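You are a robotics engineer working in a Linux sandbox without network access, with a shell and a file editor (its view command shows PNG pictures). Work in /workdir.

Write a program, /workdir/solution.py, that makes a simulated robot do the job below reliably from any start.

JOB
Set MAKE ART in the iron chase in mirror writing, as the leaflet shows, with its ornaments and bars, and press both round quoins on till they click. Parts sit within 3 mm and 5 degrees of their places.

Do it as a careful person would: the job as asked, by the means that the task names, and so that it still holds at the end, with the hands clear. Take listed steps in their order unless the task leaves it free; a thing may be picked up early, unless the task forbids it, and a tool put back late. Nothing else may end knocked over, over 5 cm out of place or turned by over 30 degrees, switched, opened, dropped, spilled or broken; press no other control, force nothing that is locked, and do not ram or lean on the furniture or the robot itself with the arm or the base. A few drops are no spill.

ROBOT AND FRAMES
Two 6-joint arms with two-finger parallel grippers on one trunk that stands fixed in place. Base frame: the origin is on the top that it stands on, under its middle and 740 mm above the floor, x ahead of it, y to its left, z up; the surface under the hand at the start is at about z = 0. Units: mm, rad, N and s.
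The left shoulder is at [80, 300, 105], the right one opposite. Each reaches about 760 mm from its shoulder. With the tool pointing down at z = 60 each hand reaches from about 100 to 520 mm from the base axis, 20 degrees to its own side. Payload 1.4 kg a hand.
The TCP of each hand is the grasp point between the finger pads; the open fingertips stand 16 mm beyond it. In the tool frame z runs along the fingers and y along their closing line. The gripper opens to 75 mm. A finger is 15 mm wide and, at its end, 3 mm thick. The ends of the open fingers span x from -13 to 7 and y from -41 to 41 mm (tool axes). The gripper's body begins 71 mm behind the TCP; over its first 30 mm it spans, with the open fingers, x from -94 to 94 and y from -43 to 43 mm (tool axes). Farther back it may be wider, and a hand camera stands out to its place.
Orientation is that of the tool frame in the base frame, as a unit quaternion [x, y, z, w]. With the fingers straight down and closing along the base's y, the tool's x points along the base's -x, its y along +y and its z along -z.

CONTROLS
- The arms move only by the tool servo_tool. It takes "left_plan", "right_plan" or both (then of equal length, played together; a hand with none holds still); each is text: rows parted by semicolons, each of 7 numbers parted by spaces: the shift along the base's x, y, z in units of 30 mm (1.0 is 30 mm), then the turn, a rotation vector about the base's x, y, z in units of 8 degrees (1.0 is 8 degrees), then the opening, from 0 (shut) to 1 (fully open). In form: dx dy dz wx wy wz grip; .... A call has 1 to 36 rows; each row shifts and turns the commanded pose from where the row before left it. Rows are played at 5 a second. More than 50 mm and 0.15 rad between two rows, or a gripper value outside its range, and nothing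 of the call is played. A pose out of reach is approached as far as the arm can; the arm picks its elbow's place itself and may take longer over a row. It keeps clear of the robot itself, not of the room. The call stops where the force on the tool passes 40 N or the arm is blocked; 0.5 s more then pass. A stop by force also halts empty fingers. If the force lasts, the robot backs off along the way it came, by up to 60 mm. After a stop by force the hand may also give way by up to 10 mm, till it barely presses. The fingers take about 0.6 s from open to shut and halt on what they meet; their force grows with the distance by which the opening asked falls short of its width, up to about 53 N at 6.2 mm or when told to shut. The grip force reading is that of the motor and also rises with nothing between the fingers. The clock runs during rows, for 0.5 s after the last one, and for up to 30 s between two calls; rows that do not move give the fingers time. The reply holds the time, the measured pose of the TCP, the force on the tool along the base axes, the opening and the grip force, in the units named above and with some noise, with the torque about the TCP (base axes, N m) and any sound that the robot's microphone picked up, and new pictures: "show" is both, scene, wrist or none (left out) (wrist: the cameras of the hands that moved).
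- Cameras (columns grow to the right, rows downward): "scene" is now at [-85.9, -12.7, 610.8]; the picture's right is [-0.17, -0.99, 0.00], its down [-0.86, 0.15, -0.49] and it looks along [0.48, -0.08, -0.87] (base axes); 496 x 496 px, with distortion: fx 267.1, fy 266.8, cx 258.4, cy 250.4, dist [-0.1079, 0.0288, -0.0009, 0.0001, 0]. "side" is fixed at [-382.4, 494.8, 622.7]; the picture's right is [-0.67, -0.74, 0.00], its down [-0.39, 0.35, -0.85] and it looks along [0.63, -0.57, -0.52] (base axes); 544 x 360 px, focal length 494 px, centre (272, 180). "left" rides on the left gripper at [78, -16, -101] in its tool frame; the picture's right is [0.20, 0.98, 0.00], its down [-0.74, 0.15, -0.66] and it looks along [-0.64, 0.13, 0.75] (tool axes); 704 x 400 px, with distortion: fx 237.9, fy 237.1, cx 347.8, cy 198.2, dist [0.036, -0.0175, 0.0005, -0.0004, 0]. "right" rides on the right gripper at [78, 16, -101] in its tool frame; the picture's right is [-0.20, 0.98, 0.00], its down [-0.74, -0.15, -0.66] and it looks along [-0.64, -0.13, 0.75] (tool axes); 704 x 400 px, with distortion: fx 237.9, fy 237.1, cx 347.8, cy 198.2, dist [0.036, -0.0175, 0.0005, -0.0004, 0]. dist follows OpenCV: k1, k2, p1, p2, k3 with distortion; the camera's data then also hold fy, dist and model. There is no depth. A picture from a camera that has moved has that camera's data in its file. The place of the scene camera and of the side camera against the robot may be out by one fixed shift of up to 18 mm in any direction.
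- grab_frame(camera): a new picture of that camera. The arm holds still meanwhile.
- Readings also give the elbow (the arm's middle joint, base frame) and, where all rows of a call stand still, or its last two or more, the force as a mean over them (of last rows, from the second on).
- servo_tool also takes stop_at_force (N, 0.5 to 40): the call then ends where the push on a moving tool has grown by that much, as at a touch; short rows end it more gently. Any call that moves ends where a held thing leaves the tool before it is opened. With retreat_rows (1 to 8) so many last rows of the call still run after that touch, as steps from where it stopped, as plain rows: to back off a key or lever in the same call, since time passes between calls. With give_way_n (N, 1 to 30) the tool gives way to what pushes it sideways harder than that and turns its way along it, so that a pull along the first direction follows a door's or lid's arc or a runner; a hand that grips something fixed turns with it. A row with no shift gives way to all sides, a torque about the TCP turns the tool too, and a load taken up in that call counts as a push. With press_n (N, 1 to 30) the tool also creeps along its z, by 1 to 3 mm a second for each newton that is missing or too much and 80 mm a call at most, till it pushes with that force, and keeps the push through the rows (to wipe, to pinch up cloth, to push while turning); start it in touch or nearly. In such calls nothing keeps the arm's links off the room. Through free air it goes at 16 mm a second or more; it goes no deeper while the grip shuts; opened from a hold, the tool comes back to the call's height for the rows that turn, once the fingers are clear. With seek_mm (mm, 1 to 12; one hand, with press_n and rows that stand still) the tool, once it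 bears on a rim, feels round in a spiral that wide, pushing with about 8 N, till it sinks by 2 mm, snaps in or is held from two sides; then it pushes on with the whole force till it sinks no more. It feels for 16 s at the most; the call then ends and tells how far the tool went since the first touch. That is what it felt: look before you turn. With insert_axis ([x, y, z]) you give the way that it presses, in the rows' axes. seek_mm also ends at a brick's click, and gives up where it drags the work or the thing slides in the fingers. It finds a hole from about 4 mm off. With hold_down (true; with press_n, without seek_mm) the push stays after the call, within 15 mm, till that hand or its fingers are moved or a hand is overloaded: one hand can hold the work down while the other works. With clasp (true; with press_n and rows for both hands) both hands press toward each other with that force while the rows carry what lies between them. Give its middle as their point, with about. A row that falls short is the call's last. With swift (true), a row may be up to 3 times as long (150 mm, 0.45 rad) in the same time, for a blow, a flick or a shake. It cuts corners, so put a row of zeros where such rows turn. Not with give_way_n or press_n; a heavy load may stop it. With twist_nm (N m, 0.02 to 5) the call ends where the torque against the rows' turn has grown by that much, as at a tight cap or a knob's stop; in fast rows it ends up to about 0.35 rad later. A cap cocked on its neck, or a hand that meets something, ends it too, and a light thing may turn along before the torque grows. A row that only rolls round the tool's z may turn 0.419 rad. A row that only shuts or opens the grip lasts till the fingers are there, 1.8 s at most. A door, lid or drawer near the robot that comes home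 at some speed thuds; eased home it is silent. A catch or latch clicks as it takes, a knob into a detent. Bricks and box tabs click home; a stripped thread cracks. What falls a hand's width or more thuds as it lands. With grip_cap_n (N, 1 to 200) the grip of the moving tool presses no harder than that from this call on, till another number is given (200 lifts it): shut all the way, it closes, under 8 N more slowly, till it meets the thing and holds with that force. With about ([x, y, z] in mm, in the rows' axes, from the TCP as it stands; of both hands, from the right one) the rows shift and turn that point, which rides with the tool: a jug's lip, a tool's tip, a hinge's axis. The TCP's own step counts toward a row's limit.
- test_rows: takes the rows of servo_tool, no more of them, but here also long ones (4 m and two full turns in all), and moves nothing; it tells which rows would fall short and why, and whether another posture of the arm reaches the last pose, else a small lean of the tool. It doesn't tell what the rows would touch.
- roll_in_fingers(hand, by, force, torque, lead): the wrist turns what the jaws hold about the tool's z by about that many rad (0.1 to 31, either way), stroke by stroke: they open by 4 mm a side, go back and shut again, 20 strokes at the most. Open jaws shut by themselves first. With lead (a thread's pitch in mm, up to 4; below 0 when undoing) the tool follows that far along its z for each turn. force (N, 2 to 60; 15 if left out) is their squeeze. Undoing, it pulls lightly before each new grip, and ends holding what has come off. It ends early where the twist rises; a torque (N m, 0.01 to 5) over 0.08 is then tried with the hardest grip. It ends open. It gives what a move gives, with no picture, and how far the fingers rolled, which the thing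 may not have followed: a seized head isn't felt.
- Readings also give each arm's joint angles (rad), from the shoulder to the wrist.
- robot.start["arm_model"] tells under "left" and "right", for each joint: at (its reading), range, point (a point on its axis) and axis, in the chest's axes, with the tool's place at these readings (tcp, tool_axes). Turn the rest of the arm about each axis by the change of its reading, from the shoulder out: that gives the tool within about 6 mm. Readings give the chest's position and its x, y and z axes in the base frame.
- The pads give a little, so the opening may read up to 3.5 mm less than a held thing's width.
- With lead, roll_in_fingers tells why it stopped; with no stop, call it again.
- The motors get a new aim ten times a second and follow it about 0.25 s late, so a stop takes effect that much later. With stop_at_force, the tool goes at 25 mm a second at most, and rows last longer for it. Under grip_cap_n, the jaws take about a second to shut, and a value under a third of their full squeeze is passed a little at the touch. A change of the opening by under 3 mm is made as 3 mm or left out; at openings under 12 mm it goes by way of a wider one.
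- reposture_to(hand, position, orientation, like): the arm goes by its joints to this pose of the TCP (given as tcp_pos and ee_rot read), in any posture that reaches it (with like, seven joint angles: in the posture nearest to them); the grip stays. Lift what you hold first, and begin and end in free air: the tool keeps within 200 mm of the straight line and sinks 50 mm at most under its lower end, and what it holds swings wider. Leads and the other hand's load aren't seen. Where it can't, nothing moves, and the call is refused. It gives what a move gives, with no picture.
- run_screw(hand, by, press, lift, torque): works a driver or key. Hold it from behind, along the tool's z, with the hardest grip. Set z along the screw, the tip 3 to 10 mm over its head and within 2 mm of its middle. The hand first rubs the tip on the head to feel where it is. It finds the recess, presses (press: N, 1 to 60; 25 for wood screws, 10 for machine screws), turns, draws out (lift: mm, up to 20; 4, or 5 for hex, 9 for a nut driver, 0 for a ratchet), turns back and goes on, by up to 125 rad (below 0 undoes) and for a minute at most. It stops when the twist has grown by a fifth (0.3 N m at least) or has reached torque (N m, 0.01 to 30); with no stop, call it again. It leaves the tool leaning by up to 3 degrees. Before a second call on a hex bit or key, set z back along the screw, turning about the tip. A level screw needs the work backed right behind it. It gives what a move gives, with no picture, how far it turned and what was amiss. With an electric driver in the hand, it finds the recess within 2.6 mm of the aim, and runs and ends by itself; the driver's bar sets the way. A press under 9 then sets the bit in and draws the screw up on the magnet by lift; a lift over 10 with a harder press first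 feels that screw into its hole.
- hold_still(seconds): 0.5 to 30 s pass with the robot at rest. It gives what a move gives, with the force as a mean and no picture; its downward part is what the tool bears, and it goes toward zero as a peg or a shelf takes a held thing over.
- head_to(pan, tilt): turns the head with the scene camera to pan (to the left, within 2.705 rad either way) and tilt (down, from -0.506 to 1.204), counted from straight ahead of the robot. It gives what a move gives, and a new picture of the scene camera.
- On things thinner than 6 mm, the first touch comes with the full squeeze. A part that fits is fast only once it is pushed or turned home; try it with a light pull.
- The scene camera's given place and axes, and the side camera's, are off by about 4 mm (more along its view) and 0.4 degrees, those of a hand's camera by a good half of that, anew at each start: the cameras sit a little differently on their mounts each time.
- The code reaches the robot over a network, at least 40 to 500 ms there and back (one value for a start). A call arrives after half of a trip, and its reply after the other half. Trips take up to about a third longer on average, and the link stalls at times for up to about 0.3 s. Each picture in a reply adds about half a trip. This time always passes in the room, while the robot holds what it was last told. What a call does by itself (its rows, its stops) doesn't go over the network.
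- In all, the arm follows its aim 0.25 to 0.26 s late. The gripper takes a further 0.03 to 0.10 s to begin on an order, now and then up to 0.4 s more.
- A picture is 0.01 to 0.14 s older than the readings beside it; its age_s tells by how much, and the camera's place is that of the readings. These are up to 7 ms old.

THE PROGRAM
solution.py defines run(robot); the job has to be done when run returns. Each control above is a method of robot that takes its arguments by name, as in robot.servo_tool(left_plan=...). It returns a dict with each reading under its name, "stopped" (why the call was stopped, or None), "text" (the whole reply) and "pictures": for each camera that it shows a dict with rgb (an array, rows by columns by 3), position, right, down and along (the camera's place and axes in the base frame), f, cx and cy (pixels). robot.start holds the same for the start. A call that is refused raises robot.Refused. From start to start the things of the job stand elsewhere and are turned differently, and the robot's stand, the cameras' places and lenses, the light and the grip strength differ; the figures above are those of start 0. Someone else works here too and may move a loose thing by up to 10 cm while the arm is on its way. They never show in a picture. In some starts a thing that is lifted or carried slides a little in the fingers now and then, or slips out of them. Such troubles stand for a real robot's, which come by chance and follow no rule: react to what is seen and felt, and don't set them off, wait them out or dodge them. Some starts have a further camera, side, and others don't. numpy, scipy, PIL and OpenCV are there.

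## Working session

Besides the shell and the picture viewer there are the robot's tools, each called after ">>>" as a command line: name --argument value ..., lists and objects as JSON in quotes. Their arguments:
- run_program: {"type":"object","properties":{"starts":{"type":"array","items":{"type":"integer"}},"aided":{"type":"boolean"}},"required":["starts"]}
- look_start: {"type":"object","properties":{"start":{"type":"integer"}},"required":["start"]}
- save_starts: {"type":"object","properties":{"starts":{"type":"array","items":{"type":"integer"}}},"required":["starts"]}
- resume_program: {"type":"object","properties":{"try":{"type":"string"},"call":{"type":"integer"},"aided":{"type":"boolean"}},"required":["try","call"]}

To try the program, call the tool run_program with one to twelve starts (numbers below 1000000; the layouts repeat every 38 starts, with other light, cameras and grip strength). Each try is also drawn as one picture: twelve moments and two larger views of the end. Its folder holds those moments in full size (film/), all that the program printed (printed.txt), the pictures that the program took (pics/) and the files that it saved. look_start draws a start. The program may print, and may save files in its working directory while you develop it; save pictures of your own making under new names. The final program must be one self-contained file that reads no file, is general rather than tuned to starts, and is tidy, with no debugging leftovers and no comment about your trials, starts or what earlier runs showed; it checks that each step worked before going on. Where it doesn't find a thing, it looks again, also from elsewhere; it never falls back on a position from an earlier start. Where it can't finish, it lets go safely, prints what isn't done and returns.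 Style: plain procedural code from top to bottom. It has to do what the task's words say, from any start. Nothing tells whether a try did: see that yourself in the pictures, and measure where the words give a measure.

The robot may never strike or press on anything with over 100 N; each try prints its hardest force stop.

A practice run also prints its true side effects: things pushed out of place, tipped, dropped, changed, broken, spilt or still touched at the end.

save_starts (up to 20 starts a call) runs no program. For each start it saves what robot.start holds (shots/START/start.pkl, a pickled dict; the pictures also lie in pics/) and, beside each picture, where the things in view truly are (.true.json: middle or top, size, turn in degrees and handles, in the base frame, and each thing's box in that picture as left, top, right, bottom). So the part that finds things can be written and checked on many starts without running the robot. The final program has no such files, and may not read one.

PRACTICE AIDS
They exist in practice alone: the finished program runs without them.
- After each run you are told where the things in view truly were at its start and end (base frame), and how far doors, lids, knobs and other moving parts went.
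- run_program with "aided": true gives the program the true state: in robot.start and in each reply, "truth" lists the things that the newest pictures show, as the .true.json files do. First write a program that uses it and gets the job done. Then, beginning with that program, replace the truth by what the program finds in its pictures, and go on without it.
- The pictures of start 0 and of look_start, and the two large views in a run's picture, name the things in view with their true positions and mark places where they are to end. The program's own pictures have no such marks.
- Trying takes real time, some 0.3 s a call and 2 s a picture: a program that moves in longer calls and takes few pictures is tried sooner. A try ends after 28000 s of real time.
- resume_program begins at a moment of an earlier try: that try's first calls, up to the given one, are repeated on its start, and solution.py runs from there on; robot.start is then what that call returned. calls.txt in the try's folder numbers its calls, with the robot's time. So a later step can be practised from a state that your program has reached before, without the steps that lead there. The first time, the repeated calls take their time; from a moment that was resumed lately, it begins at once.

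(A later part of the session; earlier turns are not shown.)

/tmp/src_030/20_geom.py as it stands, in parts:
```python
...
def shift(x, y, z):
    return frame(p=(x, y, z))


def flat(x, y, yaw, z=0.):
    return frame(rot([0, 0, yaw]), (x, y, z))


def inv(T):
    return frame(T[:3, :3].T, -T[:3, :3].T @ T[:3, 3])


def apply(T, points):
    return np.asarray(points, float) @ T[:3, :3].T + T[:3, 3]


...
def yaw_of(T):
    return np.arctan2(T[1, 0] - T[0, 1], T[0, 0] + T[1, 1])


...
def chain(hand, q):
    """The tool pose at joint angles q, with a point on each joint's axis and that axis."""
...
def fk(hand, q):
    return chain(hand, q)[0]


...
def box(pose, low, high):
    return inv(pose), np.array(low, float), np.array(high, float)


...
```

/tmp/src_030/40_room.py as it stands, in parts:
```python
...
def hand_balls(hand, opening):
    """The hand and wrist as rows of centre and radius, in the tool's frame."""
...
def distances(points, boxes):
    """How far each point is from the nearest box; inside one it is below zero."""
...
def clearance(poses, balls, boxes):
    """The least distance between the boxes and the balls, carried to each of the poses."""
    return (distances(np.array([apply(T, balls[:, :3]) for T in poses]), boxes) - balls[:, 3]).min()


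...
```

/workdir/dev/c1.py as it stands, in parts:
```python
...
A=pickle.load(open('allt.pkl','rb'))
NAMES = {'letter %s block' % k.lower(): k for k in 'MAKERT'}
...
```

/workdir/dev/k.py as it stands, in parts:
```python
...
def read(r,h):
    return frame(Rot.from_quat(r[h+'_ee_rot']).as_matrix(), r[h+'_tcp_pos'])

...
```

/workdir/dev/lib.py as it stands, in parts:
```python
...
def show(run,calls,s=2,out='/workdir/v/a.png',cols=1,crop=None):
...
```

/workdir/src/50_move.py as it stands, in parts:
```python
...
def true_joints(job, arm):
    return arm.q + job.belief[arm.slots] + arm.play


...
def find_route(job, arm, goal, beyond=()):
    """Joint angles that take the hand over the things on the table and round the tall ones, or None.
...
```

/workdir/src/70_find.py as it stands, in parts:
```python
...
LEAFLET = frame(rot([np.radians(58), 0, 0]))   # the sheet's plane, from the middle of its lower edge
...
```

```bash
cd /workdir && cat dev/hooks.py dev/main.py dev/sum.py dev/fake.py dev/ed.py dev/r.py build.sh t.sh; ls runs | tail -30
```

```text
import pickle, time
np.set_printoptions(suppress=True, linewidth=220, precision=2)
DEV = Record(truths=[], data=[], log=open('trace.txt', 'w'), calls=0, pics=0, views=[], last=None, truth=None, t0=time.time(), t=0)
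def say(*a):
    print('[%d %.0fs]' % (DEV.calls, DEV.t), *[round(x, 2) if isinstance(x, float) else x for x in a], file=DEV.log); DEV.log.flush()
class Spy:
    def __init__(self, robot): self.r = robot; self.start = robot.start; self.Refused = robot.Refused
    def __getattr__(self, name):
        def call(**k):
            reply = getattr(self.r, name)(**k); DEV.calls += 1; DEV.t = reply.get('t', DEV.t); DEV.last = reply
            DEV.pics += len(reply.get('pictures') or {})
            if reply.get('truth'): DEV.truth = reply['truth']; DEV.truths.append((DEV.calls, DEV.pics, reply['truth']))
            extra = [l for l in reply['text'].split('\n') if not l.startswith(('t:', 'taken', 'stops so far', 'left_', 'right_', 'chest', 'head pan', 'left joints allow', 'right joints allow'))]
            if extra: say('TEXT', name, extra)
            return reply
        return call
def trace(what, job, *a):
    if what == 'send':
        arm, r = a; h = arm.hand
        DEV.data.append((h, arm.q, arm.aim, r.get(h + '_mean force'), r[h + '_wrist_force'], r[h + '_ft_torque'], DEV.calls))
        say('  send', h, tool_pose(job, arm)[:3, 3], 'lag', (1e3 * (arm.aim - arm.q)).round(0), 'F', r.get(h + '_mean force'), 'open', r[h + '_opening'], r[h + '_grip_force'])
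    elif what == 'settle': say(' settle', *a[1:])
    elif what == 'travel': say(' travel', a[0].hand, a[1], a[2], len(a[3]))
    elif what == 'look':
        a[1].call = DEV.pics; say(' look #%d' % DEV.pics, a[0].hand if a[0] else 'scene')
    elif what == 'fit':
        view, kind, fit, doubt = a
        say(' fit', kind, 'share', fit.share, fit.count, 'd', fit.twist * [1, 1, 1, 1e3, 1e3, 1e3], 'sd', np.sqrt(np.diag(fit.doubt)) * [1, 1, 1, 1e3, 1e3, 1e3], 'at', fit.pose[:3, 3], np.degrees(yaw_of(fit.pose)))
        DEV.views.append(dict(call=view.call, kind=kind, K=view.K, dist=view.dist, cam=view.pose, pose=fit.pose, share=fit.share, hand=view.arm.hand if view.arm else 'scene'))
    elif what == 'state':
        pickle.dump({k: v for k, v in vars(job).items() if k != 'robot'}, open('state_%04d.pkl' % DEV.calls, 'wb')); say('STATE', *a)
        pickle.dump(DEV.truths, open('truths.pkl', 'wb'))
        pickle.dump(DEV.views, open('views.pkl', 'wb')); open('npics.txt', 'w').write(str(DEV.pics)); pickle.dump(DEV.data, open('data.pkl', 'wb'))
    elif what == 'end':
        if DEV.truth: judge(job)
        open('npics.txt', 'w').write(str(DEV.pics)); pickle.dump(DEV.truths, open('truths.pkl', 'wb'))
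    else: say(*a)
def judge(job):
    T = job.robot.head_to(pan=0., tilt=1.1)['truth']
    C = next((true_pose(t) for t in T if t['name'] == 'iron chase'), None)
    if C is None: return say('JUDGE no chase')
    C = flat(*C[:2, 3], yaw_of(C) + np.pi * (abs(wrap(yaw_of(C) - yaw_of(job.chase))) > 1.5))
    worst, out = 0, []
    for k, place in enumerate(PLACES):
        c = [(np.linalg.norm((inv(C) @ true_pose(t))[:2, 3] - place[1:3]), i) for i, t in enumerate(T) if NAMES.get(t['name']) == place[0]]
        if not c: out.append(place[0] + ' unseen'); continue
        d, i = min(c); t = T[i]; P = inv(C) @ true_pose(t)
        yaw = 0 if place[0] == 'quoin' else np.degrees(wrap(yaw_of(P) - place[3], np.pi if place[0] in HALF_TURN_ALIKE else 2 * np.pi))
        worst = max(worst, d)
        if d > 2.3 or abs(yaw) > 3 or t['tilt'] or t['foot_top_z'][0] != 5: out.append('%s %s yaw %.0f tilt %s z %s' % (place[0], P[:2, 3] - place[1:3], yaw, t['tilt'], t['foot_top_z']))
    say('JUDGE worst', worst, out)
NAMES = {'letter %s block' % k.lower(): k for k in 'MAKERT'}
NAMES.update({'diamond ornament block': 'diamond', 'tree ornament block': 'tree', 'long spacing bar': 'long bar', 'side bar': 'side bar', 'round quoin': 'quoin'})
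def true_pose(t): return flat(t['centre'][0], t['centre'][1], np.radians(t['yaw']))
def load_job(robot, path, more=0):
    job = new_job(robot); vars(job).update(pickle.load(open(path, 'rb'))); DEV.calls = int(path[-8:-4]) + more
    return job
RESUME = None
def resumed(job):
    return load_job(job.robot, RESUME) if RESUME else job
import re,glob,sys,collections
for d in sorted(glob.glob(f'/workdir/runs/{sys.argv[1]}_*'),key=lambda d:int(d.split('start')[1])):
    try: t=open(d+'/trace.txt').read()
    except OSError: print(d.split('_')[-1],open(d+'/printed.txt').read()[-300:]);continue
    last=re.findall(r'^\[(\d+) (\d+)s\]',t,re.M)[-1]
    sb=collections.Counter(re.findall(r'SETBACK (.*)',t))
    pecks=[s.count('] peck') for s in t.split('PLAN quoin')[1:]]
    j=re.findall(r'JUDGE (.*)',t)
    print(d.split('_')[-1],last,'picks',t.count('PLAN'),'pecks',pecks,'barred',t.count('BARRED'),'cannot',t.count('CANNOT'),'blocked',t.count('BLOCKED'),'uns',t.count('UNSETTLED'),'stops',len(re.findall('stopped in|out of reach',t)),'thud',t.count('thud'),dict(sb),j[0][:200] if j else '')
exec(open('dev/c1.py').read())
LOG=[]
def trace(what, job, *a):
    if what=='say' and a[0] in ('SETBACK','CANNOT work at','BARRED'): LOG.append(' '.join(str(x) for x in a)[:70])
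    if what=='say' and a[0]=='PLAN': LOG.append('%s:%s%.0f%s'%(a[1][:4],a[2][0],a[6],'' if a[7] is None else '>'))
    if what=='travel' and a[1]<0: LOG.append('(route %s %.2f)'%(a[0].hand[0],a[1]))
class Fake:
    class Refused(Exception): pass
    def __init__(s,st,leaf):
        s.start=st;s.q={h:read_joints(h,st) for h in HANDS};s.cmd=dict(s.q);s.open={h:75. for h in HANDS};s.leaf=leaf;s.least=(999,);s.calls=0;s.tests=0
    def rows(s,k):
        h=[h for h in HANDS if h+'_plan' in k][0];T=fk(h,s.cmd[h]);out=[]
        for r in k[h+'_plan'].split(';'):
            r=np.array(r.split(),float);T=frame(rot(np.radians(r[3:6]*8))@T[:3,:3],T[:3,3]+30*r[:3]);out.append((ik(h,T),T,r[6]*75))
        assert len(out)<=36
        return h,out
    def bad(s,h,T): return foot_room(h,T[None])[0]<-3 or clearance([T],hand_balls(h,0)[-30:],robot_boxes()[:9])<0
    def test_rows(s,**k):
        h,out=s.rows(k);s.tests+=1
        for n,(q,T,o) in enumerate(out):
            if s.bad(h,T): return {'text':'would fall short: row %d'%(n+1)}
        return {'text':'ok'}
    def servo_tool(s,**k):
        h,out=s.rows(k);s.calls+=1;arm=s.job.arms[h];text=''
        for q,T,o in out:
            s.cmd[h]=q;back,forth=friction(arm,q);s.q[h]=np.clip(s.q[h],q-forth,q-back)
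            s.open[h]=o if o>0 or s.width is None else s.width-1.5
            if s.pressing: continue
            P,pts,_=chain(h,s.q[h]);fore=np.linspace(pts[2],pts[3],6)
            c=min(clearance([P],hand_balls(h,s.open[h]),s.leaf),distances(fore,s.leaf).min()-30)
            s.least=min(s.least,(round(c,1),s.calls,h))
        T=fk(h,s.q[h])
        return {h+'_ee_rot':Rotation.from_matrix(T[:3,:3]).as_quat(),h+'_tcp_pos':T[:3,3],h+'_opening':s.open[h],'stopped':None,'text':'heard: click' if s.pressing else ''}
def sim(s,chase_shift=(0,0)):
    global look,see_chase,see_loose,see_seated,see_held,note_parts,bear,pick,let_go,search_table
    st=pickle.load(open(f'shots/{s}/start.pkl','rb'));LOG.clear()
    job=Record(robot=None,arms={h:new_arm(h,st) for h in HANDS},belief=np.zeros(21),doubt=np.diag(FIRST_DOUBT**2),parts=[],hand='left',bare=np.zeros(GROUND.shape[:2],bool),chase=np.eye(4),lost_at=None,chase_lost=False,clicked=False)
    v=scene_view(job,st);assert find_leaflet(job,[v]);note_ground(job,v)
    leaf=[box(inv(job.furniture[0][0]),(-212,0,-5),(212,312,0)),job.furniture[1]]
    R=job.robot=Fake(st,leaf);R.job=job;R.width=None;R.pressing=False
    look=lambda job,arm:0
    see_chase=see_loose=see_seated=see_held=lambda *a:True
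    note_parts=search_table=lambda *a:None
    def bear(job,arm,point,force):
        R.pressing=True;send(job,arm,[],still=1);R.pressing=False
    def pick(job,part,plan):
        R.width=plan.grip.width;PICK(job,part,plan)
    def let_go(job,arm,o):
        R.width=None;LET(job,arm,o)
    try:
        for arm in job.arms.values(): park(job,arm);LOG.append('rest %.1f'%arm.rest)
        LOG.append('least %s'%(R.least,))
        if MODE=='park': return
        job.chase=[true_pose(t) for t in A[s] if 'chase' in t['name']][0]
        for hand in HANDS: LOG.append('cal %d'%len(calibrate(job,hand)))
        job.parts=[new_part(NAMES[t['name']],true_pose(t)) for t in A[s] if t['name'] in NAMES]
        for p in job.parts:
            if not any(look_pose(job,a,p.pose[:3,3]) is not None for a in job.arms.values()): LOG.append('NOLOOK '+p.kind)
        job.bare=cv2.morphologyEx(job.bare.astype(np.uint8),cv2.MORPH_CLOSE,np.ones((15,15),np.uint8))>0
        set_form(job);stand_back(job)
    except GiveUp as e: LOG.append('GIVEUP %s'%e)
    LOG.append('least %s calls %d tests %d'%(R.least,R.calls,R.tests))
    return job
PICK,LET,PLANP=pick,let_go,plan_push
def plan_push(job,part,axis,gap):
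    r=PLANP(job,part,axis,gap)
    if r is None: LOG.append('NOPUSH(%d,%.0f)'%(axis,gap))
    elif r[2]<5: LOG.append('(back %.1f ax%d)'%(r[2],axis))
    return r
MODE=sys.argv[1]
if __name__=='__main__' and MODE!='lib':
    for s in map(int,sys.argv[2:]):
        t0=time.time();sim(s);print(s,' '.join(LOG),'%.0fs'%(time.time()-t0),flush=True)
def sub(path, old, new, count=1):
    s=open(path).read(); assert old in s, (path, old); open(path,'w').write(s.replace(old,new,count))
def between(path, a, b, new):
    s=open(path).read(); i=s.index(a); j=s.index(b,i) if b else len(s); open(path,'w').write(s[:i]+new+s[j:])
RESUME = '/workdir/runs/018_start29/state_0574.pkl'
#!/bin/bash
# usage: build.sh dev/main.py  (dev build)  |  build.sh final
cd /workdir
if [ "$1" = final ]; then cat src/*.py | grep -v '#D$' > solution.py; else cat src/*.py dev/hooks.py "$@" > solution.py; fi
python3 -m py_compile solution.py
#!/bin/bash
# short trace of the newest (or given) run
d=${1:-$(ls -d /workdir/runs/* | tail -1)}; [ -d "$d" ] || d=/workdir/runs/$1
grep -v '  send\|fit \|look #\|travel\| settle' $d/trace.txt | cut -c1-${2:-170}
030_start25
030_start31
030_start34
030_start37
030_start6
030_start7
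031_start10
031_start13
031_start16
031_start20
031_start23
031_start25
031_start27
031_start30
031_start31
031_start33
031_start7
031_start8
032_start20
032_start35
032_start39
032_start40
032_start41
032_start47
032_start49
032_start51
032_start55
032_start64
032_start67
032_start8
```

```bash
cd /workdir && ./t.sh 032_start20 200 | tail -40; echo; ls runs/032_start20 | head -80; cat runs/032_start20/printed.txt | tail
```

```text
[1072 1479s] TEXT test_rows ['every row is in reach']
[1073 1479s] TEXT test_rows ['every row is in reach']
[1075 1482s] STATE 13 quoin
[1075 1482s] SETBACK found no way to take the quoin
[1077 1485s] TEXT test_rows ['every row is in reach']
[1078 1485s] TEXT test_rows ['every row is in reach']
[1080 1488s] STATE 13 quoin
[1080 1488s] SETBACK found no way to take the quoin
[1082 1492s] TEXT test_rows ['every row is in reach']
[1083 1492s] TEXT test_rows ['every row is in reach']
[1085 1494s] STATE 13 quoin
[1085 1494s] SETBACK found no way to take the quoin
[1087 1498s] TEXT test_rows ['every row is in reach']
[1088 1498s] TEXT test_rows ['every row is in reach']
[1090 1501s] STATE 13 quoin
[1090 1501s] SETBACK found no way to take the quoin
[1092 1504s] TEXT test_rows ['every row is in reach']
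[1093 1504s] TEXT test_rows ['every row is in reach']
[1095 1507s] STATE 13 quoin
[1095 1507s] SETBACK found no way to take the quoin
[1097 1511s] TEXT test_rows ['every row is in reach']
[1098 1511s] TEXT test_rows ['every row is in reach']
[1100 1514s] STATE 13 quoin
[1100 1514s] SETBACK found no way to take the quoin
[1102 1517s] TEXT test_rows ['every row is in reach']
[1103 1517s] TEXT test_rows ['every row is in reach']
[1105 1520s] STATE 13 quoin
[1105 1520s] SETBACK found no way to take the quoin
[1107 1523s] TEXT test_rows ['every row is in reach']
[1108 1523s] TEXT test_rows ['every row is in reach']
[1110 1526s] STATE 13 quoin
[1110 1526s] SETBACK found no way to take the quoin
[1112 1530s] TEXT test_rows ['every row is in reach']
[1113 1530s] TEXT test_rows ['every row is in reach']
[1115 1533s] STATE 13 quoin
[1115 1533s] SETBACK found no way to take the quoin
[1115 1533s] STATE end
[1116 1533s] TEXT test_rows ['every row is in reach']
[1117 1533s] TEXT test_rows ['every row is in reach']
[1119 1539s] JUDGE worst 118.63 ['quoin [-95.74  70.04] yaw 0 tilt 0 z [5.0, 24.0]']

calls.txt
data.pkl
film
film.png
npics.txt
pics
printed.txt
solution.py
state_0060.pkl
state_0191.pkl
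state_0215.pkl
state_0250.pkl
state_0269.pkl
state_0300.pkl
state_0335.pkl
state_0370.pkl
state_0384.pkl
state_0433.pkl
state_0472.pkl
state_0514.pkl
state_0538.pkl
state_0560.pkl
state_0588.pkl
state_0628.pkl
state_0659.pkl
state_0699.pkl
state_0733.pkl
state_0775.pkl
state_0807.pkl
state_0823.pkl
state_0857.pkl
state_0901.pkl
state_0925.pkl
state_0961.pkl
state_0993.pkl
state_1000.pkl
state_1005.pkl
state_1010.pkl
state_1015.pkl
state_1020.pkl
state_1025.pkl
state_1030.pkl
state_1035.pkl
state_1040.pkl
state_1045.pkl
state_1050.pkl
state_1055.pkl
state_1060.pkl
state_1065.pkl
state_1070.pkl
state_1075.pkl
state_1080.pkl
state_1085.pkl
state_1090.pkl
state_1095.pkl
state_1100.pkl
state_1105.pkl
state_1110.pkl
state_1115.pkl
trace.txt
truths.pkl
views.pkl
Trying again: found no way to take the quoin
Trying again: found no way to take the quoin
Trying again: found no way to take the quoin
Trying again: found no way to take the quoin
Trying again: found no way to take the quoin
Trying again: found no way to take the quoin
Trying again: found no way to take the quoin
Trying again: found no way to take the quoin
Stopped: too many setbacks
Not done: the quoin of place 14
```

```bash
cd /workdir && ./t.sh 032_start67 200 | grep -v CANNOT | tail -30; echo; grep CANNOT runs/032_start67/trace.txt | head -20; ls runs/032_start67 | head -60; cat dev/c1.py; cat dev/lib.py
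```

```text
[815 1131s] reads diamond 0.96 0.96
[815 1131s] reads T 0.93 0.93
[815 1131s] reads tree 0.81 0.96
[815 1131s] reads tree 0.96 0.96
[815 1131s] STATE 3 E
[816 1131s] TEXT test_rows ["left hand would fall short: row 7, 8, 11 (row 7: the arm would meet the robot's body; short by 8.0 mm and 0.07 rad; no clear posture reaches the last pose from here; it do
[817 1131s] TEXT test_rows ["left hand would fall short: row 7, 8, 11 (row 7: the arm would meet the robot's body; short by 8.0 mm and 0.07 rad; no clear posture reaches the last pose from here; it do
[818 1131s] TEXT test_rows ["left hand would fall short: row 15 (row 15: the arm would meet the robot's body; short by 8.0 mm and 0.0 rad; another posture of the arm reaches the last pose)"]
[819 1131s] TEXT test_rows ["left hand would fall short: row 7, 8, 11 (row 7: the arm would meet the robot's body; short by 8.0 mm and 0.07 rad; no clear posture reaches the last pose from here; it do
[820 1131s] TEXT test_rows ["left hand would fall short: row 15 (row 15: the arm would meet the robot's body; short by 8.0 mm and 0.0 rad; another posture of the arm reaches the last pose)"]
[821 1131s] TEXT test_rows ["left hand would fall short: row 7, 8, 11 (row 7: the arm would meet the robot's body; short by 8.0 mm and 0.07 rad; no clear posture reaches the last pose from here; it do
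[822 1131s] TEXT test_rows ["left hand would fall short: row 16 (row 16: the arm would meet the robot's body; short by 7.0 mm and 0.0 rad; another posture of the arm reaches the last pose)"]
[823 1131s] TEXT test_rows ["left hand would fall short: row 7, 8, 11 (row 7: the arm would meet the robot's body; short by 8.0 mm and 0.07 rad; no clear posture reaches the last pose from here; it do
[824 1131s] TEXT test_rows ["left hand would fall short: row 15 (row 15: the arm would meet the robot's body; short by 8.0 mm and 0.0 rad; another posture of the arm reaches the last pose)"]
[825 1131s] TEXT test_rows ["left hand would fall short: row 16 (row 16: the arm would meet the robot's body; short by 7.0 mm and 0.0 rad; another posture of the arm reaches the last pose)"]
[826 1131s] TEXT test_rows ["left hand would fall short: row 7, 8, 11 (row 7: the arm would meet the robot's body; short by 8.0 mm and 0.07 rad; no clear posture reaches the last pose from here; it do
[827 1131s] TEXT test_rows ["left hand would fall short: row 15 (row 15: the arm would meet the robot's body; short by 8.0 mm and 0.0 rad; another posture of the arm reaches the last pose)"]
[828 1131s] TEXT test_rows ["left hand would fall short: row 7, 8, 11 (row 7: the arm would meet the robot's body; short by 8.0 mm and 0.07 rad; no clear posture reaches the last pose from here; it do
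[829 1131s] TEXT test_rows ["left hand would fall short: row 16 (row 16: the arm would meet the robot's body; short by 7.0 mm and 0.0 rad; another posture of the arm reaches the last pose)"]
[830 1131s] TEXT test_rows ["left hand would fall short: row 7, 8, 11 (row 7: the arm would meet the robot's body; short by 8.0 mm and 0.07 rad; no clear posture reaches the last pose from here; it do
[831 1131s] TEXT test_rows ["left hand would fall short: row 15 (row 15: the arm would meet the robot's body; short by 8.0 mm and 0.0 rad; another posture of the arm reaches the last pose)"]
[832 1131s] TEXT test_rows ["left hand would fall short: row 11 (row 11: the arm would meet the robot's body; short by 9.0 mm and 0.0 rad; another posture of the arm reaches the last pose)"]
[833 1131s] TEXT test_rows ["left hand would fall short: row 16 (row 16: the arm would meet the robot's body; short by 7.0 mm and 0.0 rad; another posture of the arm reaches the last pose)"]
[834 1131s] TEXT test_rows ["left hand would fall short: row 7, 8, 11 (row 7: the arm would meet the robot's body; short by 8.0 mm and 0.07 rad; no clear posture reaches the last pose from here; it do
[835 1131s] TEXT test_rows ["left hand would fall short: row 15 (row 15: the arm would meet the robot's body; short by 8.0 mm and 0.0 rad; another posture of the arm reaches the last pose)"]
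[835 1131s] SETBACK found no way to take the E
[835 1131s] STATE end
[836 1131s] TEXT test_rows ['every row is in reach']
[837 1131s] TEXT test_rows ['every row is in reach']
[839 1165s] JUDGE worst 423.17 ['E [-372.5 -200.8] yaw 74 tilt 0 z [0.0, 23.0]', 'long bar [110.5  79.2] yaw -85 tilt 0 z [0.0, 14.0]', 'diamond [-250.5  -40.8] yaw 83 tilt 0 z [0.0, 23.0]', 'A [-19.5

[216 367s] CANNOT work at left [154.51 312.34  23.6 ] [-0.11  0.27  0.73 -0.34  0.1  -0.13]
[217 367s] CANNOT work at left [149.37 330.09  24.58] [ 0.88  0.03  0.88 -0.43 -0.21  0.37]
[218 367s] CANNOT work at left [154.51 312.34  23.6 ] [-0.11  0.27  0.73 -0.34  0.1  -0.13]
[219 367s] CANNOT work at left [149.65 331.1   23.56] [ 0.91  0.19  0.83 -0.39 -0.24  0.31]
[220 367s] CANNOT work at left [149.37 330.09  24.58] [ 0.88  0.03  0.88 -0.43 -0.21  0.37]
[221 367s] CANNOT work at left [148.74 313.96  23.6 ] [-0.1   0.25  0.76 -0.35  0.1  -0.14]
[222 367s] CANNOT work at left [149.65 331.1   23.56] [ 0.91  0.19  0.83 -0.39 -0.24  0.31]
[223 367s] CANNOT work at left [153.51 312.63  24.62] [-0.09  0.11  0.8  -0.39  0.09 -0.16]
[224 367s] CANNOT work at left [149.37 330.09  24.58] [ 0.88  0.03  0.88 -0.43 -0.21  0.37]
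[225 367s] CANNOT work at left [154.51 312.34  23.6 ] [-0.11  0.27  0.73 -0.34  0.1  -0.13]
[226 367s] CANNOT work at left [149.65 331.1   23.56] [ 0.91  0.19  0.83 -0.39 -0.24  0.31]
[227 367s] CANNOT work at left [153.51 312.63  24.62] [-0.09  0.11  0.8  -0.39  0.09 -0.16]
[228 367s] CANNOT work at left [149.37 330.09  24.58] [ 0.88  0.03  0.88 -0.43 -0.21  0.37]
[229 367s] CANNOT work at left [154.51 312.34  23.6 ] [-0.11  0.27  0.73 -0.34  0.1  -0.13]
[230 367s] CANNOT work at left [149.65 331.1   23.56] [ 0.91  0.19  0.83 -0.39 -0.24  0.31]
[231 367s] CANNOT work at left [153.51 312.63  24.62] [-0.09  0.11  0.8  -0.39  0.09 -0.16]
[232 367s] CANNOT work at left [149.37 330.09  24.58] [ 0.88  0.03  0.88 -0.43 -0.21  0.37]
[233 367s] CANNOT work at left [154.51 312.34  23.6 ] [-0.11  0.27  0.73 -0.34  0.1  -0.13]
[234 367s] CANNOT work at left [149.65 331.1   23.56] [ 0.91  0.19  0.83 -0.39 -0.24  0.31]
[235 367s] CANNOT work at left [153.51 312.63  24.62] [-0.09  0.11  0.8  -0.39  0.09 -0.16]
calls.txt
data.pkl
film
film.png
npics.txt
pics
printed.txt
solution.py
state_0041.pkl
state_0111.pkl
state_0124.pkl
state_0144.pkl
state_0168.pkl
state_0199.pkl
state_0212.pkl
state_0240.pkl
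state_0265.pkl
state_0290.pkl
state_0315.pkl
state_0340.pkl
state_0365.pkl
state_0390.pkl
state_0415.pkl
state_0440.pkl
state_0465.pkl
state_0490.pkl
state_0515.pkl
state_0540.pkl
state_0565.pkl
state_0590.pkl
state_0615.pkl
state_0640.pkl
state_0665.pkl
state_0690.pkl
state_0715.pkl
state_0740.pkl
state_0765.pkl
state_0790.pkl
state_0815.pkl
state_0835.pkl
trace.txt
truths.pkl
views.pkl
exec(open('dev/lib.py').read())
A=pickle.load(open('allt.pkl','rb'))
NAMES = {'letter %s block' % k.lower(): k for k in 'MAKERT'}
NAMES.update({'diamond ornament block': 'diamond', 'tree ornament block': 'tree', 'long spacing bar': 'long bar', 'side bar': 'side bar', 'round quoin': 'quoin'})
def true_pose(t): return flat(t['centre'][0], t['centre'][1], np.radians(t['yaw']))
import pickle,time,glob,sys,json,os
exec(''.join(open(f).read() for f in sorted(glob.glob('/workdir/src/*.py'))))
np.set_printoptions(suppress=True,linewidth=220,precision=2)
def trace(*a): pass
def pic(run,k): return sorted([f for f in glob.glob(f'/workdir/runs/{run}/pics/*.png') if not os.path.basename(f).startswith('000_')],key=lambda f:int(os.path.basename(f).split('_')[0]))[k-1-int(open(f'/workdir/runs/{run}/npics.txt').read())]
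def load_view(run,rec):
    f=pic(run,rec['call'])
    rgb=cv2.imread(f)[:,:,::-1].astype(np.float32)
    return Record(pose=rec['cam'],K=rec['K'],dist=rec['dist'],rgb=rgb,free=np.ones(rgb.shape[:2],np.uint8))
def draw(view,items,s=2):
    im=cv2.resize(view.rgb[:,:,::-1].astype(np.uint8),None,fx=s,fy=s,interpolation=cv2.INTER_CUBIC)
    for kind,pose in items:
        T=inv(view.pose)@pose;E=edges_of(kind,inv(T)[:3,3])
        for p in pixels(view,apply(T,E[:,:3])): cv2.circle(im,tuple(np.rint((p+.5)*s-.5).astype(int).tolist()),1,(0,255,0),-1)
    return im
def show(run,calls,s=2,out='/workdir/v/a.png',cols=1,crop=None):
    V=pickle.load(open(f'/workdir/runs/{run}/views.pkl','rb'));ims=[]
    for c in calls:
        R=[r for r in V if r['call']==c]
        if R: im=draw(load_view(run,R[-1]),[(r['kind'],r['pose']) for r in R],s)
        else: im=cv2.resize(cv2.imread(pic(run,c)),None,fx=s,fy=s,interpolation=cv2.INTER_CUBIC)
        if crop: im=im[int(crop[1]*s):int(crop[3]*s),int(crop[0]*s):int(crop[2]*s)]
        ims.append(cv2.putText(np.ascontiguousarray(im),str(c),(5,22),0,.7,(0,0,255),2))
    H=max(i.shape[0] for i in ims);W=max(i.shape[1] for i in ims)
    ims=[cv2.copyMakeBorder(i,0,H-i.shape[0],0,W-i.shape[1],0) for i in ims]
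    while len(ims)%cols: ims.append(ims[0]*0)
    cv2.imwrite(out,np.vstack([np.hstack(ims[i:i+cols]) for i in range(0,len(ims),cols)]))
```

```bash
cd /workdir && awk -F'[][ ]' '{ if ($2>=128 && $2<=156) print }' runs/032_start20/trace.txt | grep -v 'fit \|reads' | cut -c1-190
```

```text
[128 198s] TEXT test_rows ["left hand would fall short: row 2 (row 2: the arm would meet the robot's body; short by 4.0 mm and 0.017 rad; another posture of the arm reaches the last pose)"]
[129 198s] TEXT test_rows ['every row is in reach']
[129 198s]  travel left 1.73 [8, 8, 28, 28] 1
[130 198s] TEXT test_rows ['every row is in reach']
[131 206s]   send left [211.28 405.73 140.9 ] lag [ -5. -11.  -4. -15.   9.   6.] F [0.18, -1.03, -1.52] open 75.1 0.1
[132 206s] TEXT test_rows ['every row is in reach']
[132 206s]  travel right 0.6 [8, 8, 28, 28] 2
[133 206s] TEXT test_rows ['every row is in reach']
[134 216s]   send right [212.19 -28.8  129.19] lag [  4.  20. -26.  11.  -8.  -6.] F [-1.78, -4.53, -2.68] open 75.1 0.0
[135 216s]   send right [212.19 -28.79 129.29] lag [  4.  18. -22.  10.  -8.  -6.] F [-1.45, -3.99, -1.88] open 75.1 0.1
[135 216s]  look #27 right
[136 216s] TEXT test_rows ['every row is in reach']
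[136 216s]  travel right 0.06 [8, 8, 28, 17] 2
[137 216s] TEXT test_rows ['every row is in reach']
[138 227s]   send right [ 126.5  -525.46  129.11] lag [ -4.   4.  14. -10.  12.   6.] F None open 75.1 0.0
[139 228s]   send right [ 126.49 -525.38  129.18] lag [ -3.   2.  14. -10.  11.   5.] F [0.36, 0.83, 0.56] open 75.1 0.1
[140 229s]   send right [ 126.3  -525.29  128.85] lag [-3.  3. 12. -9. 10.  5.] F [0.47, 0.69, 0.74] open 75.1 0.0
[140 229s]  look #28 right
[141 229s] TEXT test_rows ['every row is in reach']
[141 229s]  travel right 0.04 [8, 8, 25, 17] 2
[142 229s] TEXT test_rows ['every row is in reach']
[143 238s]   send right [ 319.22 -224.64  128.33] lag [  6.   4.  11. -15. -11. -13.] F [-1.68, -1.47, -0.18] open 75.1 0.0
[144 239s]   send right [ 319.22 -224.64  128.33] lag [  6.   4.  11. -14. -10. -12.] F [-0.79, -1.09, 0.4] open 75.1 0.1
[144 239s]  look #29 right
[145 239s] TEXT test_rows ['every row is in reach']
[146 239s] TEXT test_rows ['every row is in reach']
[147 239s] TEXT test_rows ['every row is in reach']
[147 239s]  travel right 0.04 [8, 8, 23, 28] 1
[148 239s] TEXT test_rows ['every row is in reach']
[149 244s]   send right [ 237.92 -343.89  179.7 ] lag [-7. -1. -2.  6.  5.  6.] F [-1.4, 2.19, -2.07] open 75.1 0.0
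[150 245s]   send right [ 237.91 -343.89  179.82] lag [-6. -1. -2.  6.  5.  6.] F [-1.06, 2.12, -1.89] open 75.1 0.0
[150 245s]  look #30 right
[151 245s] TEXT test_rows ['every row is in reach']
[152 245s] TEXT test_rows ['every row is in reach']
[153 245s] TEXT test_rows ['every row is in reach']
[153 245s]  travel right 0.5 [8, 8, 20, 28] 2
[154 245s] TEXT test_rows ['every row is in reach']
[155 252s]   send right [ 106.13 -432.86  129.81] lag [-2.  6. 12. -6. 10.  3.] F [0.89, 0.43, 1.49] open 75.1 0.0
[156 253s]   send right [ 106.13 -432.86  129.71] lag [-2.  6. 11. -6.  9.  3.] F [0.4, -0.01, 1.55] open 75.1 0.0
[156 253s]  look #31 right
```

```bash
cd /workdir && cat > dev/l1.py <<'E'
exec(open('dev/c1.py').read())
import glob
for d in sorted(glob.glob('runs/03[012]_*')):
    try: T=pickle.load(open(d+'/truths.pkl','rb'))
    except OSError: continue
    last={}
    for call,pics,truth in T:
        for t in truth:
            if t['name'] in NAMES or 'chase' in t['name']: continue
            key=t['name']; v=np.array([*t['centre'][:2],t['yaw']])
            if 'leaf' not in key: continue
            if key in last and np.abs(v-last[key][1]).max()>.9: print(d,key,last[key],call,v)
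            last[key]=(call,v)
print({t['name'] for t in A[20]})
E
python3 dev/l1.py
```

```text
runs/032_start20 leaflet (148, array([ 432., -239., -138.])) 149 [ 432. -244. -136.]
{'leaflet', 'tree ornament block', 'letter e block', 'letter t block', 'letter m block', 'round quoin', 'iron chase', 'letter r block', 'letter k block', 'long spacing bar', 'letter a block', 'diamond ornament block', 'side bar'}
```

```bash
cd /workdir && grep -n '^ *14[3-9]\|^ *150' runs/032_start20/calls.txt | cut -c1-700; python3 - <<'E'
exec(open('dev/c1.py').read())
print([t for t in A[20] if t['name']=='leaflet'])
job=Record(**pickle.load(open('runs/032_start20/state_0060.pkl','rb')))
P=inv(job.furniture[0][0])@inv(LEAFLET);print(P[:3,3],np.degrees(yaw_of(P)))
print(job.belief*1e3)
D=pickle.load(open('runs/032_start20/data.pkl','rb'))
for d in D:
    if 140<=d[-1]<=150: print(d[-1],d[1],fk('right',d[1])[:3,3])
show('032_start20',[29,30],1.3,cols=1)
E
```

```text
143:143 238.2 s servo_tool
144:144 238.9 s servo_tool
145:145 239.7 s test_rows
146:146 240.3 s test_rows
147:147 240.7 s test_rows
148:148 240.8 s test_rows
149:149 243.8 s servo_tool
150:150 244.6 s servo_tool
[{'name': 'leaflet', 'centre': [432.0, -239.0, 133.0], 'size': [420.0, 193.0, 265.0], 'yaw': -138.0, 'tilt': 0, 'foot_top_z': [0.0, 265.0], 'box': [-59, 88, 29, 276]}]
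[ 351.67 -174.65   -0.  ] -136.08143475347347
[   -11.5      14.81      3.81     49.84      9.58     -9.01     14.36      5.03     18.69     47.82    -33.05     24.87 -16307.12   2328.94  -6017.87     -1.25      3.58     -2.1  202762.29 -64316.45   3956.09]
140 [-1.29 -0.16  0.35 -0.45  0.02 -0.03] [ 133.1 -539.9  135.4]
143 [ 0.34 -0.14  0.34 -0.53 -0.26 -0.83] [ 333.8 -216.1  136.3]
144 [ 0.34 -0.14  0.34 -0.53 -0.26 -0.83] [ 333.8 -216.1  136.3]
149 [-0.26 -0.33  0.27 -0.21  0.03 -0.02] [ 252.7 -344.3  186.3]
150 [-0.26 -0.33  0.27 -0.21  0.03 -0.02] [ 252.7 -344.3  186.4]
```

View /workdir/v/a.png

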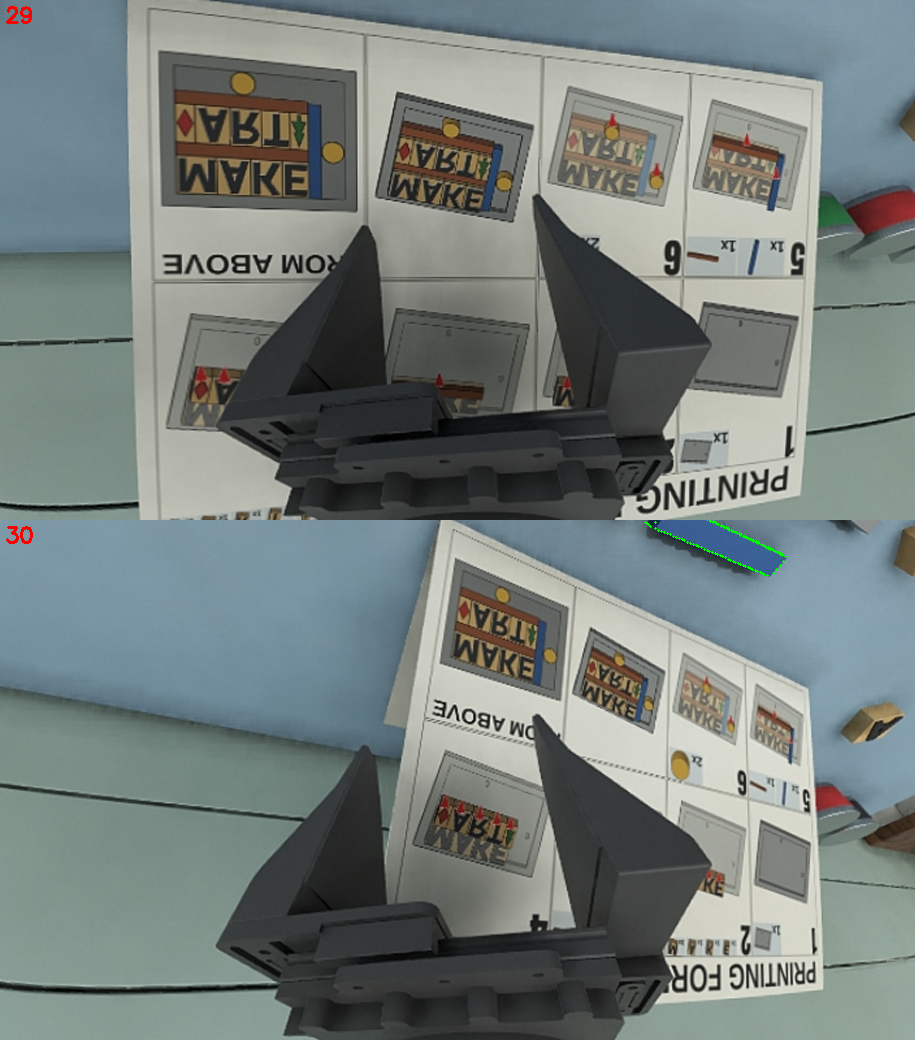

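```bash
cd /workdir && cat > dev/l2.py <<'E'
exec(open('dev/c1.py').read())
job=Record(**pickle.load(open('runs/032_start20/state_0060.pkl','rb')))
class R:
    def test_rows(s,**k): return {'text':'ok'}
job.robot=R()
D={d[-1]:d for d in pickle.load(open('runs/032_start20/data.pkl','rb'))}
arm=job.arms['right'];arm.q,arm.aim=D[144][1],D[144][2];arm.opening=75
goal=fk('right',D[149][1]+job.belief[arm.slots])
def trace(*a):
    if a[0]=='travel': print(a[3],a[4],[T[:3,3] for T in a[5]])
J=find_route(job,arm,goal)
P=flat(432,-239,np.radians(-138))@shift(0,-96.5,0)
leaf=[box(P@LEAFLET,(-210,0,-3),(210,312,0))]
B=hand_balls('right',75)
for q in [true_joints(job,arm)]+J:
    T,pts,_=chain('right',q)
    d=distances(apply(T,B[:,:3]),leaf)-B[:,3]
    Tm=fk('right',q-job.belief[arm.slots])
    print(T[:3,3],q,'true leaf',d.min().round(1),B[d.argmin()],'believed',clearance([T],B,job.furniture[:1]).round(1),'motor',clearance([Tm],B,leaf).round(1))
E
python3 dev/l2.py; ls runs/032_start20/film; cat runs/032_start20/pics/$(ls runs/032_start20/pics | grep -v true | grep json | sed -n 34p)
```

```text
0.013048959402196822 [8, 8, 21, 28] [array([ 266.5 , -242.4 ,   97.63])]
[ 318.76 -223.08  128.33] [ 0.35 -0.13  0.36 -0.48 -0.29 -0.8 ] true leaf 35.1 [ -2.  -40.5  16.    0. ] believed 27.4 motor 35.3
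[ 301.17 -229.59  118.1 ] [ 0.35 -0.21  0.46 -0.51 -0.29 -0.8 ] true leaf 35.6 [ -2.  -40.5  16.    0. ] believed 28.4 motor 35.9
[ 283.72 -236.04  107.86] [ 0.35 -0.28  0.55 -0.53 -0.29 -0.8 ] true leaf 36.0 [ -2.  -40.5  16.    0. ] believed 29.3 motor 36.4
[ 266.5  -242.4    97.63] [ 0.35 -0.35  0.64 -0.55 -0.29 -0.8 ] true leaf 36.3 [ -2.  -40.5  16.    0. ] believed 30.1 motor 36.8
[ 265.1  -264.28  115.18] [ 0.23 -0.35  0.57 -0.47 -0.23 -0.64] true leaf 32.0 [ -2.  -40.5  16.    0. ] believed 26.3 motor 31.0
[ 261.38 -285.83  132.07] [ 0.11 -0.34  0.49 -0.39 -0.17 -0.48] true leaf 28.6 [ -2.  -40.5  16.    0. ] believed 23.3 motor 26.2
[ 255.43 -306.63  148.4 ] [-0.01 -0.33  0.42 -0.31 -0.12 -0.32] true leaf 26.3 [ -9.88 -41.61   9.     0.  ] believed 21.4 motor 22.8
[ 247.45 -326.28  164.29] [-0.13 -0.33  0.35 -0.24 -0.06 -0.16] true leaf 28.2 [-65.58 -63.5  -54.     0.  ] believed 20.8 motor 21.2
[ 237.68 -344.4   179.95] [-0.25 -0.32  0.29 -0.16  0.    0.  ] true leaf 31.4 [-74. -44. -87.  20.] believed 21.6 motor 29.4
00_0s.png
01_50s.png
02_94s.png
03_153s.png
04_244s.png
05_375s.png
06_577s.png
07_715s.png
08_879s.png
09_1082s.png
10_1333s.png
11_1539s.png
{"position": [204.4, -53.4, 130.6], "right": [-0.5388, 0.8407, 0.0531], "down": [0.6419, 0.369, 0.6721], "along": [0.5456, 0.3962, -0.7385], "f": 237.9, "cx": 347.8, "cy": 198.2, "fy": 237.1, "dist": [0.036, -0.0175, 0.0005, -0.0004, 0], "model": "radial", "age_s": 0.04}
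```

View /workdir/runs/032_start20/film/04_244s.png

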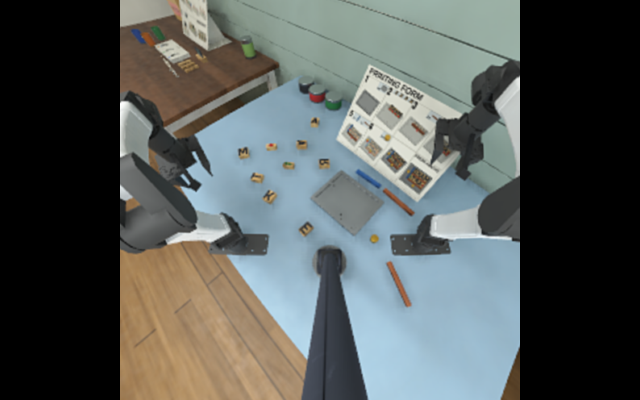

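```bash
cd /workdir && ./t.sh 032_start41 170 | grep -v 'TEXT test_rows\|reads' | sed -n '/PLAN side bar/,$p' | cut -c1-150 | head -120
```

```text
[637 1199s] PLAN side bar left 1.17 14 34 2.49 None
[642 1212s] OVERHANG side bar -5 0.79
[648 1224s] OVERHANG side bar 30 0.85
[663 1242s] released [0 0 0] [0.   0.01 1.   1.7 ]
[666 1247s] STATE 11 side bar
[668 1250s] gaps side bar [10.09  7.95] -0.11
[680 1274s] gaps side bar [8.88 1.37] 0.94
[703 1306s] gaps side bar [-0.27  1.36] -0.14
[703 1306s] STATE 12 quoin
[708 1317s] PLAN quoin right 0.68 26 46 1.51 None
[727 1356s] peck [-0.5  0. ] [0. 0.]
[737 1367s] SETBACK lost sight of the chase
[746 1383s] chase found [302.56 125.17   3.05] 1.8967032
[758 1403s] STATE 12 quoin
[762 1408s] PLAN quoin right 0.68 26 46 1.28 None
[785 1449s] peck [-0.5  0. ] [0. 0.]
[810 1476s] quoin 8 [0.41 0.07 0.98]
[813 1481s] quoin 26 [0.74 0.34 1.04]
[815 1487s] TEXT servo_tool ['heard: snap']
[818 1492s] STATE 13 quoin
[820 1492s] PLAN quoin right 0.87 26 46 0.87 None
[832 1520s] peck [ 0.  -0.5] [0. 0.]
[856 1558s] quoin 8 [0.42 0.   8.2 ]
[857 1560s] peck [ 0.  -0.5] [0.21 0.25]
[868 1577s] quoin 8 [-0.43 -1.2   8.37]
[869 1580s] peck [ 0.  -1.3] [-0.01 -0.1 ]
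[889 1610s] quoin 8 [0.75 0.9  6.91]
[891 1616s] quoin 26 [0.68 0.71 7.09]
[892 1618s] peck [ 0.  -0.5] [0.33 0.91]
[910 1646s] quoin 8 [-0.52 -2.36  8.91]
[911 1648s] peck [ 1.3 -0.5] [ 0.07 -0.02]
[924 1669s] quoin 8 [1.1  0.9  5.62]
[926 1674s] quoin 26 [1.05 0.8  5.71]
[927 1676s] peck [-1.3 -0.5] [-0.05  0.63]
[942 1700s] quoin 8 [0.36 0.39 1.44]
[944 1705s] quoin 26 [0.47 0.61 1.52]
[945 1711s] TEXT servo_tool ['heard: snap']
[952 1724s] OVERHANG long bar -3 0.0
[958 1742s] check E 4 [0.18 0.15 0.46]
[958 1742s] check R 4 [0.7  0.16 0.04]
[958 1742s] check tree 4 [0.94 0.08 0.29]
[958 1742s] check long bar 4 [0.28 0.31 0.09]
[958 1742s] check side bar 4 [0.34 1.04 0.19]
[958 1742s] check M 4 [0.18 0.83 0.15]
[958 1742s] check K 4 [0.68 0.38 0.16]
[958 1742s] check A 4 [0.39 0.57 0.31]
[958 1742s] check diamond 4 [0.22 0.25 0.17]
[958 1742s] check A 4 [0.85 0.25 0.07]
[958 1742s] check T 4 [0.78 0.08 0.12]
[958 1742s] STATE end
[962 1753s] JUDGE worst 2.44 ['side bar [-0.09 -2.44] yaw 0 tilt 0 z [5.0, 19.0]']
```

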